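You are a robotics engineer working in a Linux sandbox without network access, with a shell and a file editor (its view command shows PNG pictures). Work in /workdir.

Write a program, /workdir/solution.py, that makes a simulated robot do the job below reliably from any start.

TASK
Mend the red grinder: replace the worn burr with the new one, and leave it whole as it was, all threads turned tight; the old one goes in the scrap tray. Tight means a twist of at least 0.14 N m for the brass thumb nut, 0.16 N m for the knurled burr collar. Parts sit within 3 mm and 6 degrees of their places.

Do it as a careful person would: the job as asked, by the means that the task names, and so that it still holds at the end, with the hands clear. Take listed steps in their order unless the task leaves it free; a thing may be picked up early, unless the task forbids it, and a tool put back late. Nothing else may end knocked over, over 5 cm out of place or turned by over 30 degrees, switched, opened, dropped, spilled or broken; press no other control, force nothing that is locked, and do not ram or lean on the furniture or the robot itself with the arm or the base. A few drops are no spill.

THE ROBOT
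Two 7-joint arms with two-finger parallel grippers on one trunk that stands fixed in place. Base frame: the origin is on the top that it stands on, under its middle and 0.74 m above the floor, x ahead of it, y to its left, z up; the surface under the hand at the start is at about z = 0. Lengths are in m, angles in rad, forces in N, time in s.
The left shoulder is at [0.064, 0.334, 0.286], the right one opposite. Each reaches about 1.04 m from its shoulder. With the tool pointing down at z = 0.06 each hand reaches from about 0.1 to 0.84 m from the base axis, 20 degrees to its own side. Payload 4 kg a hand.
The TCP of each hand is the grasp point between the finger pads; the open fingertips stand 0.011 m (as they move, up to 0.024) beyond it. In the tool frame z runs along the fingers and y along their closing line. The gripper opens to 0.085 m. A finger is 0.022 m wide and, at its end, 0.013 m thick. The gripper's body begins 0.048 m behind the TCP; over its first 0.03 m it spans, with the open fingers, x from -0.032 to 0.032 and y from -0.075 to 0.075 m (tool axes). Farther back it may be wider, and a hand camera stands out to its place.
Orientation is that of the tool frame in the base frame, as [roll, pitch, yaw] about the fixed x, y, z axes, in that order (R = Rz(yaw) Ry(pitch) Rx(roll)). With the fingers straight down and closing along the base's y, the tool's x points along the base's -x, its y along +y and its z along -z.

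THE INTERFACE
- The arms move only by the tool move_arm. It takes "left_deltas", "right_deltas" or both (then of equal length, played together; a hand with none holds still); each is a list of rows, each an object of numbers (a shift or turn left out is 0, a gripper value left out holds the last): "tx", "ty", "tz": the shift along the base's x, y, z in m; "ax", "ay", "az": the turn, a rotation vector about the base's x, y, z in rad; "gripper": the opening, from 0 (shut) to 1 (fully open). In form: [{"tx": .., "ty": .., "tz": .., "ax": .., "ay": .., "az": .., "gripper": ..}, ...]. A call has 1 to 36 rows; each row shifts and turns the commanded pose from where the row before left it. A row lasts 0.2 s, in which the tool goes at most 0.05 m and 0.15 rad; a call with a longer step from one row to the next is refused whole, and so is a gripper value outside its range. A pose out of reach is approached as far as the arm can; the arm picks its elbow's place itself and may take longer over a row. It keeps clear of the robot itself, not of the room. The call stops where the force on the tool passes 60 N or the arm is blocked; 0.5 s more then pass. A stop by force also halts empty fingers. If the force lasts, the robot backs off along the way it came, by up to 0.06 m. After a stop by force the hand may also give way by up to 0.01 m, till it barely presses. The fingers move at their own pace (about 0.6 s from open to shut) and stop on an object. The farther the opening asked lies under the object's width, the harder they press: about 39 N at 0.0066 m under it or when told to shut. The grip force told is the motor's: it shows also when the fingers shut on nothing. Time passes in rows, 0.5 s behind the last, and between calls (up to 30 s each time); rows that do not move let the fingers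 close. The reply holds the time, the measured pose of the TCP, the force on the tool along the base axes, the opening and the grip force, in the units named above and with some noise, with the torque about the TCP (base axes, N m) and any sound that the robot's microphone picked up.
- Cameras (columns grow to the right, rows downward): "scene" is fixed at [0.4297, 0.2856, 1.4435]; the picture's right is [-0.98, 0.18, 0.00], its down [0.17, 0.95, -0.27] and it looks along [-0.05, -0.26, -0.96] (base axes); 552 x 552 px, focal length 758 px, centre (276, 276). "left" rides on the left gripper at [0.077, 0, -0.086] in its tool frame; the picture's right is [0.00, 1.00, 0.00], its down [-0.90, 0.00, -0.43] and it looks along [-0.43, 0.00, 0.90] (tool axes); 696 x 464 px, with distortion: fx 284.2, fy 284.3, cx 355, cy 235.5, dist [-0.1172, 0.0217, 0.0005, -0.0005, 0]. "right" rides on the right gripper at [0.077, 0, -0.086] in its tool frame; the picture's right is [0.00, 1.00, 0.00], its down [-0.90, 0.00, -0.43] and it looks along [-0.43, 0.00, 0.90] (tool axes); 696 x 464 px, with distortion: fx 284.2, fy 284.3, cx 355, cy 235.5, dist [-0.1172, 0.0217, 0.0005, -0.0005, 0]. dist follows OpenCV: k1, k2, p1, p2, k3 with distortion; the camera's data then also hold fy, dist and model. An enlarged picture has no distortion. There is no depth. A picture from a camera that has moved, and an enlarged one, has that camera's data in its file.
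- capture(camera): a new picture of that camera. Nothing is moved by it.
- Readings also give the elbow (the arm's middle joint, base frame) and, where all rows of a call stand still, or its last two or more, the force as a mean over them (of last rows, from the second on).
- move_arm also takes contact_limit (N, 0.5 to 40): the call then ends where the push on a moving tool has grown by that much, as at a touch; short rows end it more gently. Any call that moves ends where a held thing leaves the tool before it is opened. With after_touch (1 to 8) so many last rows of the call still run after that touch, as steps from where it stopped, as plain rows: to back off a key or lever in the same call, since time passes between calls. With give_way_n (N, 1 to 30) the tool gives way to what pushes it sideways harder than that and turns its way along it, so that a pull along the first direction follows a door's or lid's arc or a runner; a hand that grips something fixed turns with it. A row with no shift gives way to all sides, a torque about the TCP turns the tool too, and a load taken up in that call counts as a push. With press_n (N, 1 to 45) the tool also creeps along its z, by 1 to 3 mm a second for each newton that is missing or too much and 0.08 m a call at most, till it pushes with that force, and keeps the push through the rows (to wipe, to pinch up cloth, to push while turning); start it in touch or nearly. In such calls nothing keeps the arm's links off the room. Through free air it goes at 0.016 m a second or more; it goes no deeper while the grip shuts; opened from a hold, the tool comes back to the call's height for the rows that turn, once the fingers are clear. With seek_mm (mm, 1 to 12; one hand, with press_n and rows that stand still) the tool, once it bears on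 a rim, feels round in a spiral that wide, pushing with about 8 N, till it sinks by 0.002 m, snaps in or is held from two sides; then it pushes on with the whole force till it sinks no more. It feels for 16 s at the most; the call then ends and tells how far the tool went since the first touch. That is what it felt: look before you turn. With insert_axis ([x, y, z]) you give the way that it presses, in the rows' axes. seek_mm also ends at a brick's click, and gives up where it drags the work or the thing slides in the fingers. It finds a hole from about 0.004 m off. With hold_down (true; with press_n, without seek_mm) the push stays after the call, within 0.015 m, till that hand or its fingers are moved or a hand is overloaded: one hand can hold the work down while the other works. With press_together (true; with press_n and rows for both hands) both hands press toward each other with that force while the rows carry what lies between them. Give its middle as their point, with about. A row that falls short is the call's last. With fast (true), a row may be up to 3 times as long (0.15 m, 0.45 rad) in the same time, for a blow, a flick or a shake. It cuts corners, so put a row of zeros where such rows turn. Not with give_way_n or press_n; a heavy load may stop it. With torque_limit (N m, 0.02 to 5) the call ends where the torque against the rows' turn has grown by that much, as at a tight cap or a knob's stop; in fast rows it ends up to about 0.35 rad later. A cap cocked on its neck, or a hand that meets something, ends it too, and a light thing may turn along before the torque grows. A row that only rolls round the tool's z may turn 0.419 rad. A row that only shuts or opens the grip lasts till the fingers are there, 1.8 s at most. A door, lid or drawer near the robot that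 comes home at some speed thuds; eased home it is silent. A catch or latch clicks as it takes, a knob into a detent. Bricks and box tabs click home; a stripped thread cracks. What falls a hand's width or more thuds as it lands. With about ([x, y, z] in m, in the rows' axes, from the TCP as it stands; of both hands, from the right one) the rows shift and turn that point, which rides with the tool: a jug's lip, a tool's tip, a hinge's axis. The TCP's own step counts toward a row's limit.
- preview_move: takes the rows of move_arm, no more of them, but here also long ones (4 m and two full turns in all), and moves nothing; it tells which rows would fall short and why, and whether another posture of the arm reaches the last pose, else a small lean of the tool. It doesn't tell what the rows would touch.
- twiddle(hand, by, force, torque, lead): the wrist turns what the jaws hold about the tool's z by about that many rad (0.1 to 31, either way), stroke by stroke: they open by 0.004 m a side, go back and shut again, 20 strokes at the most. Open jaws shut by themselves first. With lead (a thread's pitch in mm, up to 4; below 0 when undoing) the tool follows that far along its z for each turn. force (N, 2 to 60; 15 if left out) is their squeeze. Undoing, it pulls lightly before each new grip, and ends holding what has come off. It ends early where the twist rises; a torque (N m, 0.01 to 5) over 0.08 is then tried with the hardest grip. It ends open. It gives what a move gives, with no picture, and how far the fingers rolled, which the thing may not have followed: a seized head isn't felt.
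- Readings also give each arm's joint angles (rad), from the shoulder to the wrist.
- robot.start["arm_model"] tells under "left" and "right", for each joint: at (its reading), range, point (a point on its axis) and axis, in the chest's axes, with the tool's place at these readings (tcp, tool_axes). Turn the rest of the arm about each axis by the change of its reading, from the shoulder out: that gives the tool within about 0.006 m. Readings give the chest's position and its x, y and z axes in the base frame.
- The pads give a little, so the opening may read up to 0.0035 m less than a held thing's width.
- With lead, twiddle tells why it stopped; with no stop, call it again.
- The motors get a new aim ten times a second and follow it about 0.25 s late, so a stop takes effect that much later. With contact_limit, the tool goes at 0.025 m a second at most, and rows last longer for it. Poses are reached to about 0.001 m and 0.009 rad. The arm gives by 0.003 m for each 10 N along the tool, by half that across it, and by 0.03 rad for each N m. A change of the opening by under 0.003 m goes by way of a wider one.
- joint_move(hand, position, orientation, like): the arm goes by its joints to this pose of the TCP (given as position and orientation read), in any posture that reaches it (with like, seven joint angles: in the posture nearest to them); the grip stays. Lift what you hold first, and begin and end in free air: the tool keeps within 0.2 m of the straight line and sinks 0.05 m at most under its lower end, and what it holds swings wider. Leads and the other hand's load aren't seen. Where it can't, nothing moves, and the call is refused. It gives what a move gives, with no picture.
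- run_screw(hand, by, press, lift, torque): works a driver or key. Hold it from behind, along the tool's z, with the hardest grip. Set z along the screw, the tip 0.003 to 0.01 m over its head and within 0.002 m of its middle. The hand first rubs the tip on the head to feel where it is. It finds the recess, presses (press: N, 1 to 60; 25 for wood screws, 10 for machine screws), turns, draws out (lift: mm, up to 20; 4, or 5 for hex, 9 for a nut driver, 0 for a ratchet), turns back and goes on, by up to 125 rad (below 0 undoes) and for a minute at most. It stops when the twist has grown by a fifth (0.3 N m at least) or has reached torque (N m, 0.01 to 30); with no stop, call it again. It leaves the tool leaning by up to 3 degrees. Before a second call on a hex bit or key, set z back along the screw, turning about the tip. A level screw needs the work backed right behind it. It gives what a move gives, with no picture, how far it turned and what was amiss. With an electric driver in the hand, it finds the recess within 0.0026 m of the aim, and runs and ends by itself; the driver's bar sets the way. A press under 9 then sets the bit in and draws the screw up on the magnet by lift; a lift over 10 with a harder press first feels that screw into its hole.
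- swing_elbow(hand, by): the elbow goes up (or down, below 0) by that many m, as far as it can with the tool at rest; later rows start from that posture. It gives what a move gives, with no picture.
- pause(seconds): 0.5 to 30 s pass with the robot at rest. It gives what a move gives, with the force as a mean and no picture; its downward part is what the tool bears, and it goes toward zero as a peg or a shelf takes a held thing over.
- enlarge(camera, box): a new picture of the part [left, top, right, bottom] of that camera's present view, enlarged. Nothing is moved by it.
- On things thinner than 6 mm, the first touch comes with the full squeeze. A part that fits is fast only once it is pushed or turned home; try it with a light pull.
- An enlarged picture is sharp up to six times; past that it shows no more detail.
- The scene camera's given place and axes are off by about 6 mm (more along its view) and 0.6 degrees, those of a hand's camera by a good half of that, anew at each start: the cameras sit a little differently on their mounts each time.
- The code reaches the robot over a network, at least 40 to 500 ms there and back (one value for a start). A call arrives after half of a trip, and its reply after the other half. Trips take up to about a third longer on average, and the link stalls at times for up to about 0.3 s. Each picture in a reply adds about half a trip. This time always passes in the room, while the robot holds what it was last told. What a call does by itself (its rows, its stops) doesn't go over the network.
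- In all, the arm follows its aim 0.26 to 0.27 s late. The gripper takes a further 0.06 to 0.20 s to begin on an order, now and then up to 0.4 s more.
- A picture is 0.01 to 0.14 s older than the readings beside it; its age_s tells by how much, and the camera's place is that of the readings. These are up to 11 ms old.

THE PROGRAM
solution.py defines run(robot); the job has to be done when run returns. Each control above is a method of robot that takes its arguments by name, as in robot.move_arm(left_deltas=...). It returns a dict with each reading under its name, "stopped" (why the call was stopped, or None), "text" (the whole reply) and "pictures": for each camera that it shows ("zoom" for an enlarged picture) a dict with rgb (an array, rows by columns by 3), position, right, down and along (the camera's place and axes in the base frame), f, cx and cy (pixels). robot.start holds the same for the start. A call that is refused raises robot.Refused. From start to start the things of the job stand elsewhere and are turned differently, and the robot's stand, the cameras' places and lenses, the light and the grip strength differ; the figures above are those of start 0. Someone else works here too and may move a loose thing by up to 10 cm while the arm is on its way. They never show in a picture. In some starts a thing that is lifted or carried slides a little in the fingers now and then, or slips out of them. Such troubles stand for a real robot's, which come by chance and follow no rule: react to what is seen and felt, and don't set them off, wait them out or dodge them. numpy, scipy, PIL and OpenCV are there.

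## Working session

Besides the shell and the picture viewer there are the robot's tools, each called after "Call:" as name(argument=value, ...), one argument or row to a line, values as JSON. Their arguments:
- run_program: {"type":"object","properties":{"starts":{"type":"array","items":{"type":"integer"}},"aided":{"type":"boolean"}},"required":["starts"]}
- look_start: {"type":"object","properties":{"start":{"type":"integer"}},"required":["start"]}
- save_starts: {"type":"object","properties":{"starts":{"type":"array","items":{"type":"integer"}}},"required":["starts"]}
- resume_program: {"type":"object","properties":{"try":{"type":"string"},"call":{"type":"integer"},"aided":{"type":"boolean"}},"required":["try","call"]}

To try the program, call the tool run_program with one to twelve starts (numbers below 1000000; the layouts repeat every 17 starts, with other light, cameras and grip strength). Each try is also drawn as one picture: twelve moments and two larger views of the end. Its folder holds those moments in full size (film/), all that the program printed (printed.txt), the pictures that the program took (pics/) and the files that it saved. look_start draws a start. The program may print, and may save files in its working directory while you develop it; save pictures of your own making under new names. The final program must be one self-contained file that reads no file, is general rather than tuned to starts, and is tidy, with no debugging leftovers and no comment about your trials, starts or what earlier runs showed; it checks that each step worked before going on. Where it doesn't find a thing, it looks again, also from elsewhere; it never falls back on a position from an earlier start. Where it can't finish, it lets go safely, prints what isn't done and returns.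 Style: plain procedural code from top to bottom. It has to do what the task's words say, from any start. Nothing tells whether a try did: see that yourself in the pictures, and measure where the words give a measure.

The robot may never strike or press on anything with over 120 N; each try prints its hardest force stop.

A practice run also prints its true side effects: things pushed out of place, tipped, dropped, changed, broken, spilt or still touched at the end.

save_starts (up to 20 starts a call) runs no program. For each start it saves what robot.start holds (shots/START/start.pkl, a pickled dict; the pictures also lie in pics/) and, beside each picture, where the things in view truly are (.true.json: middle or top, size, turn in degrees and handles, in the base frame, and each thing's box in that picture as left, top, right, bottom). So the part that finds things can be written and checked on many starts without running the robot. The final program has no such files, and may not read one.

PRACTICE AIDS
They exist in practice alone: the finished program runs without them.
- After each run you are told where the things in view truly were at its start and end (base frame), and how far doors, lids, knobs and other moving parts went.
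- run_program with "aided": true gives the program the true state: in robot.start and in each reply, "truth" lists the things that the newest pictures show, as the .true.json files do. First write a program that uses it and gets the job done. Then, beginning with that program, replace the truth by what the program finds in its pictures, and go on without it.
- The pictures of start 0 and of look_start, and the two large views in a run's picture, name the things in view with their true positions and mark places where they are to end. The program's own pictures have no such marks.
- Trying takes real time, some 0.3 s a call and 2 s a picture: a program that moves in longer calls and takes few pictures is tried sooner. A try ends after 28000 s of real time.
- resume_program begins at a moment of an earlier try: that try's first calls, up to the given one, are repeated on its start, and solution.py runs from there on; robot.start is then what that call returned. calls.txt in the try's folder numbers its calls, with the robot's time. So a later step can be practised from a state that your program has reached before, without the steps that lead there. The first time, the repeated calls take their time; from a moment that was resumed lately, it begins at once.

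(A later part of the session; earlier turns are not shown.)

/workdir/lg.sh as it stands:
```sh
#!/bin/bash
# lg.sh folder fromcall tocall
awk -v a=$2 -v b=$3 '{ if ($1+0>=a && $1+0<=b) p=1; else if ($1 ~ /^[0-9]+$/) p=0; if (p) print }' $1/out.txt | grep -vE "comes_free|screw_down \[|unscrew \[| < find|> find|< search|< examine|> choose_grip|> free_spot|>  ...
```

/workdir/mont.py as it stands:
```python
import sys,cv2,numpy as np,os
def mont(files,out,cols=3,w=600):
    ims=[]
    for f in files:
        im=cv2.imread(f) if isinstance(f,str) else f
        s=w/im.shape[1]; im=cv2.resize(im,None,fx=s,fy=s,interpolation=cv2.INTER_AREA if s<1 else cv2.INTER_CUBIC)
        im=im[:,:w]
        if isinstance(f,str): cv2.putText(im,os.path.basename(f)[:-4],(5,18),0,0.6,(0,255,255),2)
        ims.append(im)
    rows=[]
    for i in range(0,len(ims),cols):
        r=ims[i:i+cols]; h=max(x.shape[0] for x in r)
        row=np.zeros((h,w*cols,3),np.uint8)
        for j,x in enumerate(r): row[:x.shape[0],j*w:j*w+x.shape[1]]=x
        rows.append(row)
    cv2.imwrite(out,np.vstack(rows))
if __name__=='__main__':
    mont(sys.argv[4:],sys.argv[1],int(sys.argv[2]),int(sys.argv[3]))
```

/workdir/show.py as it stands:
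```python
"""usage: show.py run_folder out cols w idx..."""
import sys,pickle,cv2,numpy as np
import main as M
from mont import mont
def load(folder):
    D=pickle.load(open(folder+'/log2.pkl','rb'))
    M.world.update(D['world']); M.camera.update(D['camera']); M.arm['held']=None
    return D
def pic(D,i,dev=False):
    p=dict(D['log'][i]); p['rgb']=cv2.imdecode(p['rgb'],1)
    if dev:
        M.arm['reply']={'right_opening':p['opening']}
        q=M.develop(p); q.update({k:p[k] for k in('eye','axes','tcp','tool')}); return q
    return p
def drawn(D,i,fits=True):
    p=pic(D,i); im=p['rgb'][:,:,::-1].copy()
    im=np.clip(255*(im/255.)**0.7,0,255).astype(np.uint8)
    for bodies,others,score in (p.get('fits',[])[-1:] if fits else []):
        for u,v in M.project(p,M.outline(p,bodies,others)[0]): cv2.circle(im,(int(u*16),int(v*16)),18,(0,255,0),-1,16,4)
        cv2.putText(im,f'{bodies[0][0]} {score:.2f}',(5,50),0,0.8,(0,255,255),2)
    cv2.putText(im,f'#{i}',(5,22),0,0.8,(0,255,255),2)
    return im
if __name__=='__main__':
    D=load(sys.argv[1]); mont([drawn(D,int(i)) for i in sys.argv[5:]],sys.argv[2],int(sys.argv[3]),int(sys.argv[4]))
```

```bash
cd /workdir && awk '$1>=428' runs/022_start40/out.txt | grep -vE "preview|glimpses" | sed -E 's/ +/ /g' | cut -c1-260 | head -50; python3 - <<'E'
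import pickle,numpy as np
D=pickle.load(open(f'/workdir/runs/022_start45/log2.pkl','rb')); last=None
for i,p in enumerate(D['log']):
    t=p['truth'].get('scrap')
    if t and t!=last: print(i,p['call'],t); last=t
E
./lg.sh runs/022_start45 195 245 150 | head -40
```

```text
DROP collar at [0.3471, -0.1608, 0.2398] call 91
The collar slipped out of the fingers.
DROP worn burr at [0.2737, 0.0116, 0.2089] call 195
The worn burr slipped out of the fingers.
DROP new burr at [0.3418, -0.0868, 0.2559] call 257
The new burr slipped out of the fingers.
The new burr slipped out of the fingers.
The new burr slipped out of the fingers.
 428 929.8 set_opening [0.1902, -0.0593, 0.0257] F [0.12, -0.09, -0.07] M 0.01 o 0.0191 j7 0.424 e 0.6385 hardest press of base, trunk or arm so far: 44 N stops so far: 1
 429 931.4 pick [0.1895, -0.0601, 0.0471] F [0.2, -0.2, 0.2] M 0.03 o 0.0191 j7 0.45 e 0.6528 hardest press of base, trunk or arm so far: 44 N stops so far: 1
 429 933.2 > seat nut
DROP nut at [0.2966, -0.0791, 0.2377] call 431
 432 933.2 travel [0.2965, -0.0791, 0.2375] F [0.04, 0.1, 0.14] M -0.01 o 0.0002 j7 1.454 e 0.7 hardest press of base, trunk or arm so far: 44 N stops so far: 1
The nut slipped out of the fingers.
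 432 939.8 > find nut
 433 939.8 set_opening [0.2965, -0.0791, 0.2375] F [-0.04, -0.02, 0.25] M 0.01 o 0.0852 j7 1.454 e 0.7 hardest press of base, trunk or arm so far: 44 N stops so far: 1
 434 941.8 travel [0.3436, -0.0878, 0.2607] F [0.6, 0.1, -0.7] M -0.02 o 0.0852 j7 1.569 e 0.6911 hardest press of base, trunk or arm so far: 44 N stops so far: 1
 435 943.4 examine_axis #82 0.24 <nut [342.0, -86.6, 174.4] t0> err [71.0, -11.6, 157.9] t0 0.2s
 435 943.4 > search nut
 435 943.4 > examine_top nut
 436 943.4 travel [0.342, -0.0865, 0.2601] F [-0.1, 0.7, -0.9] M 0.0 o 0.0852 j7 0.932 e 0.6966 hardest press of base, trunk or arm so far: 44 N stops so far: 1
 438 946.5 travel [0.3417, -0.0867, 0.2603] F [-0.4, -0.1, 0.0] M -0.01 o 0.0852 j7 -0.997 e 0.7007 hardest press of base, trunk or arm so far: 44 N stops so far: 1
 439 951.3 examine_top #84 0.00 <nut [343.0, -84.6, 140.0] t22> err [74.6, -8.6, 122.9] t0 18.4s
 439 951.3 > changed_places nut
 440 951.3 set_opening [0.3418, -0.0868, 0.2603] F [-0.06, 0.04, 0.1] M 0.0 o 0.0852 j7 -0.995 e 0.7007 hardest press of base, trunk or arm so far: 44 N stops so far: 1
 441 971.4 travel [0.3445, -0.0813, 0.419] F [0.6, 0.3, -0.6] M 0.02 o 0.0852 j7 1.555 e 0.6989 hardest press of base, trunk or arm so far: 44 N stops so far: 1
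 443 976.6 travel [0.3437, -0.0802, 0.4194] F [0.2, 0.4, 0.1] M 0.02 o 0.0852 j7 0.028 e 0.7031 hardest press of base, trunk or arm so far: 44 N stops so far: 1
 445 981.3 travel [0.3436, -0.0801, 0.4195] F [0.5, 0.0, -0.5] M 0.02 o 0.0852 j7 -1.496 e 0.7042 hardest press of base, trunk or arm so far: 44 N stops so far: 1
 447 986.0 travel [0.2993, 0.0799, 0.4492] F [-0.5, 0.0, -0.5] M 0.01 o 0.0852 j7 0.391 e 0.6636 hardest press of base, trunk or arm so far: 44 N stops so far: 1
 448 992.0 < changed_places [[0.463, -0.155, 0.0], [0.308, -0.358, 0.0], [0.428, -0.205, 0.0], [0.258, -0.04, 0.0]]
 448 992.0 > examine nut [0.463, -0.155, 0.0] 0.025
 450 992.0 travel [0.4616, -0.1549, 0.1305] F [0.5, -0.3, 0.1] M -0.01 o 0.0852 j7 -0.307 e 0.6524 hardest press of base, trunk or arm so far: 44 N stops so far: 1
 451 996.7 examine #89 0.39 <nut [479.5, -174.1, 5.4] t52> err [205.3, -104.1, -14.0] t0 3.1s
 453 996.7 travel [0.4614, -0.154, 0.1293] F [-0.5, 0.3, 0.0] M -0.01 o 0.0852 j7 0.949 e 0.6441 hardest press of base, trunk or arm so far: 44 N stops so far: 1
 454 1004.3 examine #90 0.32 <nut [469.0, -183.1, 5.5] t52> err [200.7, -102.9, -13.9] t0 5.0s
 454 1004.3 examine #90 0.38 <nut [481.2, -170.2, 10.1] t78> err [204.6, -99.9, -12.3] t0 16.4s
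 454 1004.3 > examine nut [0.308, -0.358, 0.0] 0.025
 456 1004.3 travel [0.3051, -0.3579, 0.2901] F [-0.5, 0.3, -0.2] M -0.01 o 0.0852 j7 1.216 e 0.7038 hardest press of base, trunk or arm so far: 44 N stops so far: 1
 457 1029.3 settle [0.3071, -0.3575, 0.29] F [-0.7, 0.1, -0.4] M 0.01 o 0.0852 j7 1.21 e 0.7034 hardest press of base, trunk or arm so far: 44 N stops so far: 1
 458 1030.5 examine #91 0.46 <nut [322.1, -380.3, 5.4] t52> err [56.0, -302.0, -14.0] t0 2.6s
 460 1030.5 travel [0.3075, -0.3575, 0.3057] F [0.2, -0.2, 0.1] M -0.02 o 0.0852 j7 -0.258 e 0.7004 hardest press of base, trunk or arm so far: 44 N stops so far: 1
 461 1037.5 examine #92 0.37 <nut [321.9, -379.9, 5.4] t52> err [56.1, -302.2, -14.0] t0 5.0s
 461 1037.5 examine #92 0.36 <nut [326.4, -367.2, 9.7] t80> err [55.8, -299.5, -13.0] t0 13.3s
 461 1037.5 > examine nut [0.428, -0.205, 0.0] 0.025
 463 1037.5 travel [0.4279, -0.2044, 0.1306] F [0.4, -0.3, 0.2] M -0.02 o 0.0852 j7 0.585 e 0.6532 hardest press of base, trunk or arm so far: 44 N stops so far: 1
 464 1060.8 examine #93 0.21 <nut [441.5, -199.6, -0.0] t0> err [170.5, -124.5, -16.5] t0 1.4s
 464 1060.8 > examine nut [0.258, -0.04, 0.0] 0.025
 466 1060.8 travel [0.2582, -0.0409, 0.1306] F [-0.2, -0.1, 0.4] M 0.02 o 0.0852 j7 0.942 e 0.6441 hardest press of base, trunk or arm so far: 44 N stops so far: 1
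 467 1066.0 examine #94 0.18 <nut [274.3, -49.9, 5.4] t52> err [-2.3, 23.1, -14.0] t0 1.7s
 467 1066.0 > examine nut [0.179, 0.15, 0.004] 0.055
0 4 {'name': 'scrap', 'top': [0.305, 0.066, 0.004], 'size': [0.124, 0.094], 'yaw': 177.0}
29 202 {'name': 'scrap', 'top': [0.309, 0.097, 0.004], 'size': [0.124, 0.094], 'yaw': 170.0}
196 > scrap
DROP worn burr at [0.3135, -0.1452, 0.235] call 198
The worn burr slipped out of the fingers.
202 examine_axis #29 0.32 <worn burr [316.6, -195.5, 158.1] t1> err [74.8, -217.4, 156.1] t115
202 > search worn burr
202 > examine_top worn burr
206 examine_top #31 0.27 <worn burr [332.0, -172.8, 155.0] t85> err [82.0, -203.8, 142.0] t115
206 > changed_places worn burr
216 < changed_places [[0.283, 0.052, 0.0], [0.26, 0.16, 0.0], [0.48, -0.223, 0.0], [0.385, -0.318, 0.0], [0.41, -0.278, 0.0], [0.373, 0.14, 0.0], [0.2
219 examine #36 0.41 <worn burr [248.3, 49.3, 18.9] t114> err [12.8, 36.1, -0.0] t115
222 examine #37 0.26 <worn burr [248.9, 29.6, 23.5] t117> err [9.0, 18.0, 4.1] t115
222 examine #37 0.36 <worn burr [259.0, 57.9, 29.1] t105> err [18.8, 47.3, 11.9] t115
226 examine #38 0.36 <worn burr [254.7, 134.7, 23.1] t115> err [23.1, 109.5, 4.0] t115
229 examine #39 0.32 <worn burr [253.9, 136.0, 23.2] t116> err [22.6, 115.4, 3.9] t115
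229 examine #39 0.38 <worn burr [255.1, 133.6, 20.5] t108> err [24.5, 112.0, 2.9] t115
233 examine #40 0.33 <worn burr [457.6, -190.4, 32.9] t114> err [226.5, -211.1, 14.0] t115
236 examine #41 0.25 <worn burr [450.5, -175.1, 32.9] t114> err [219.4, -196.0, 14.0] t115
236 examine #41 0.27 <worn burr [483.8, -236.6, 26.8] t96> err [250.3, -250.2, 11.6] t115
240 examine #42 0.22 <worn burr [394.8, -325.3, 19.0] t114> err [158.5, -338.0, 0.0] t115
243 examine #43 0.47 <worn burr [395.9, -235.8, 18.7] t113> err [157.9, -268.1, -0.0] t115
```

```bash
cd /workdir && grep -n -m1 -B14 -A3 "hardest press" runs/022_start40/out.txt | sed -E 's/ +/ /g' | cut -c1-330; python3 -c "
from show import *
D=load('runs/022_start40')
print(D['log'][94]['truth']['brass thumb nut'], D['log'][94]['truth']['red grinder'])
mont([drawn(D,i) for i in (85,86,87,88,94,84)],'v/a.png',3,520)
"; awk '$1>=467' runs/022_start40/out.txt | grep -E "examine|glimpses" | sed -E 's/ +/ /g' | cut -c1-120 | head -40
```

```text
213- 343 777.2 close_on [0.6345, -0.173, 0.0273] F [-0.4, 0.3, 1.0] M -0.04 o 0.0503 j7 -0.559 e 0.4834
214- 346 784.7 > park
215- 346 784.7 > free_spot [-0.663, 0.838]
216- 348 784.7 < free_spot [[0.59, -0.2, 0.0],-1.500]
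217- 351 791.6 set_down [0.5892, -0.1905, 0.0279] F [-0.2, -0.8, 0.3] M 0.0 o 0.0335 j7 0.675 e 0.4629 stopped in row 25 (right hand): the force on the tool changed by as much as was asked; the commanded pose now lies on the row's line, as far
218- 353 800.0 > find new burr
219- 353 800.0 > examine new burr [0.59, -0.199, 0.0] 0.020
220- 356 802.9 examine #66 0.73 <new burr [592.4, -188.0, 19.1] t115> err [0.2, 0.1, -0.0] t115 2.2s
221- 359 809.6 examine #67 0.66 <new burr [592.3, -188.1, 18.8] t115> err [0.1, 0.0, -0.3] t115 4.1s
222- 359 809.6 < examine <new burr [592.3, -188.1, 18.8] t115>
223- 359 809.6 < find <new burr [592.3, -188.1, 18.8] t115>
224- 359 809.6 > pick <new burr [592.3, -188.1, 18.8] t115>
225- 359 809.6 > choose_grip <new burr [592.3, -188.1, 18.8] t115>
226- 360 809.6 < choose_grip [-1.586, 0.838, 0.0]
227: 365 821.1 travel [0.5917, -0.2036, 0.0994] F [-0.6, 0.0, -0.6] M 0.0 o 0.0496 j7 0.524 e 0.3961 the right upper arm leant on something, up to 25 N hardest press of base, trunk or arm so far: 44 N stops so far: 1 stopped in row 4 (right hand): the arm was blocked (upper arm on something outside); the commanded pose is now th
228- 365 823.5 > go_home
229- 366 823.5 go_up [0.5898, -0.2038, 0.274] F [0.6, 0.0, 0.8] M 0.02 o 0.0496 j7 0.478 e 0.5395 hardest press of base, trunk or arm so far: 44 N stops so far: 1
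230- 367 825.3 go_up [0.591, -0.2038, 0.4013] F [-0.1, 0.2, 0.7] M -0.02 o 0.0496 j7 0.71 e 0.6004 hardest press of base, trunk or arm so far: 44 N stops so far: 1
{'name': 'brass thumb nut', 'centre': [0.271, -0.075, 0.024], 'size': [0.021, 0.021, 0.015], 'yaw': -112.0, 'tilt': 0, 'foot_top_z': [0.016, 0.031]} {'name': 'red grinder', 'centre': [0.366, -0.065, 0.093], 'size': [0.12, 0.187, 0.186], 'yaw': 133.0, 'tilt': 0, 'foot_top_z': [0.0, 0.186]}
 467 1066.0 examine #94 0.18 <nut [274.3, -49.9, 5.4] t52> err [-2.3, 23.1, -14.0] t0 1.7s
 467 1066.0 > examine nut [0.179, 0.15, 0.004] 0.055
 471 1073.8 examine #95 0.26 <nut [154.4, 181.8, 5.4] t52> err [-111.5, 253.7, -14.0] t0 3.0s
 474 1081.2 examine #96 0.21 <nut [163.9, 165.7, 10.4] t90> err [-103.8, 234.0, -13.6] t0 4.2s
 474 1081.2 examine #96 0.19 <nut [163.1, 97.6, 6.7] t38> err [-103.4, 171.4, -11.4] t0 13.8s
 474 1081.2 > examine nut [0.403, -0.027, 0.014] 0.050
 477 1103.7 examine #97 0.48 <nut [365.9, -47.6, 24.4] t90> err [90.1, 33.2, 0.4] t0 2.5s
 480 1110.6 examine #98 0.28 <nut [436.0, -26.5, 10.2] t88> err [157.5, 48.9, -13.6] t0 5.1s
 480 1110.6 examine #98 0.33 <nut [436.0, -26.5, 13.6] t97> err [172.5, 48.5, -11.2] t0 21.9s
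 483 1140.9 glimpses #100 0.38 <nut [224.1, -382.9, 10.4] t90> err [-40.4, -311.6, -13.6] t0 2.2s
 484 1140.9 glimpses #101 0.40 <nut [133.6, -504.2, 10.4] t90> err [-143.9, -425.5, -13.6] t0 1.6s
 485 1140.9 glimpses #102 0.22 <nut [407.1, -187.9, 10.4] t90> err [141.8, -108.0, -13.6] t0 1.5s
 486 1140.9 glimpses #103 0.21 <nut [-82.6, -341.1, 10.4] t90> err [-346.9, -262.7, -13.6] t0 0.8s
 489 1155.5 glimpses #105 0.22 <nut [126.5, -505.6, 5.4] t52> err [-144.3, -424.7, -14.0] t0 1.2s
 490 1155.5 glimpses #106 0.22 <nut [-8.4, -465.1, 10.4] t90> err [-284.4, -395.6, -13.6] t0 1.3s
 491 1155.5 glimpses #107 0.20 <nut [4.6, -396.0, 10.4] t90> err [-260.6, -325.7, -13.6] t0 1.3s
 492 1155.5 glimpses #108 0.39 <nut [-42.7, -389.1, 10.4] t90> err [-319.7, -309.6, -13.6] t0 1.9s
 495 1169.8 glimpses #110 0.43 <nut [-69.3, -387.4, 10.2] t89> err [-345.4, -306.9, -13.6] t0 2.1s
 496 1169.8 glimpses #111 0.33 <nut [-25.3, -344.9, 10.4] t90> err [-301.3, -264.3, -13.6] t0 1.7s
 497 1169.8 glimpses #112 0.27 <nut [181.2, 220.8, 5.4] t52> err [-84.1, 297.3, -14.0] t0 2.0s
 498 1169.8 glimpses #113 0.28 <nut [104.0, -346.6, 10.2] t89> err [-173.4, -267.7, -13.6] t0 1.5s
 502 1187.1 glimpses #115 0.42 <nut [125.5, -525.2, 5.4] t52> err [-149.1, -454.8, -14.0] t0 1.5s
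 503 1187.1 glimpses #116 0.24 <nut [-32.2, -352.7, 10.4] t90> err [-308.2, -272.1, -13.6] t0 1.2s
 504 1187.1 glimpses #117 0.35 <nut [459.6, 0.2, 0.0] t0> err [188.6, 75.2, -16.5] t0 1.8s
 505 1187.1 glimpses #118 0.23 <nut [220.7, -376.6, 5.4] t52> err [-49.2, -295.8, -14.0] t0 1.0s
 508 1201.2 glimpses #120 0.35 <nut [220.8, -366.8, 10.5] t91> err [-44.6, -296.8, -13.6] t0 1.9s
 509 1201.2 glimpses #121 0.28 <nut [110.7, 149.6, 5.3] t51> err [-164.5, 228.6, -14.0] t0 2.0s
 510 1201.2 glimpses #122 0.03 <nut [554.8, -155.0, 5.4] t52> err [281.4, -74.6, -14.0] t0 0.9s
 511 1201.2 glimpses #123 0.21 <nut [422.4, -183.7, 0.0] t0> err [151.4, -108.7, -16.5] t0 1.4s
 514 1216.0 glimpses #125 0.36 <nut [224.3, -381.2, 10.4] t90> err [-41.1, -311.2, -13.6] t0 1.8s
 515 1216.0 glimpses #126 0.36 <nut [152.0, -539.4, 5.4] t52> err [-119.9, -458.5, -14.0] t0 1.8s
 516 1216.0 glimpses #127 0.29 <nut [409.6, -189.4, 10.2] t88> err [132.7, -119.0, -13.6] t0 2.6s
 517 1216.0 glimpses #128 0.36 <nut [122.7, -511.2, 10.4] t90> err [-142.4, -440.8, -13.6] t0 1.5s
 520 1232.3 glimpses #130 0.22 <nut [112.3, 140.7, 5.4] t52> err [-152.8, 215.3, -14.0] t0 1.1s
 521 1232.3 glimpses #131 0.10 <nut [361.0, 133.9, 5.4] t52> err [84.8, 211.8, -14.0] t0 1.2s
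 522 1232.3 glimpses #132 0.33 <nut [169.5, 76.8, 10.1] t87> err [-106.5, 157.3, -13.6] t0 2.0s
 523 1232.3 glimpses #133 0.23 <nut [244.7, 160.0, 15.0] t179> err [-26.4, 235.1, -16.5] t0 0.9s
 526 1246.2 glimpses #135 0.24 <nut [224.3, -360.5, 10.3] t89> err [-47.4, -292.9, -13.6] t0 1.5s
 527 1246.2 glimpses #136 0.28 <nut [536.4, -635.7, 5.4] t52> err [264.2, -555.0, -14.0] t0 2.3s
 528 1246.2 glimpses #137 0.33 <nut [472.3, -585.8, 5.4] t52> err [201.5, -504.9, -14.0] t0 1.8s
```

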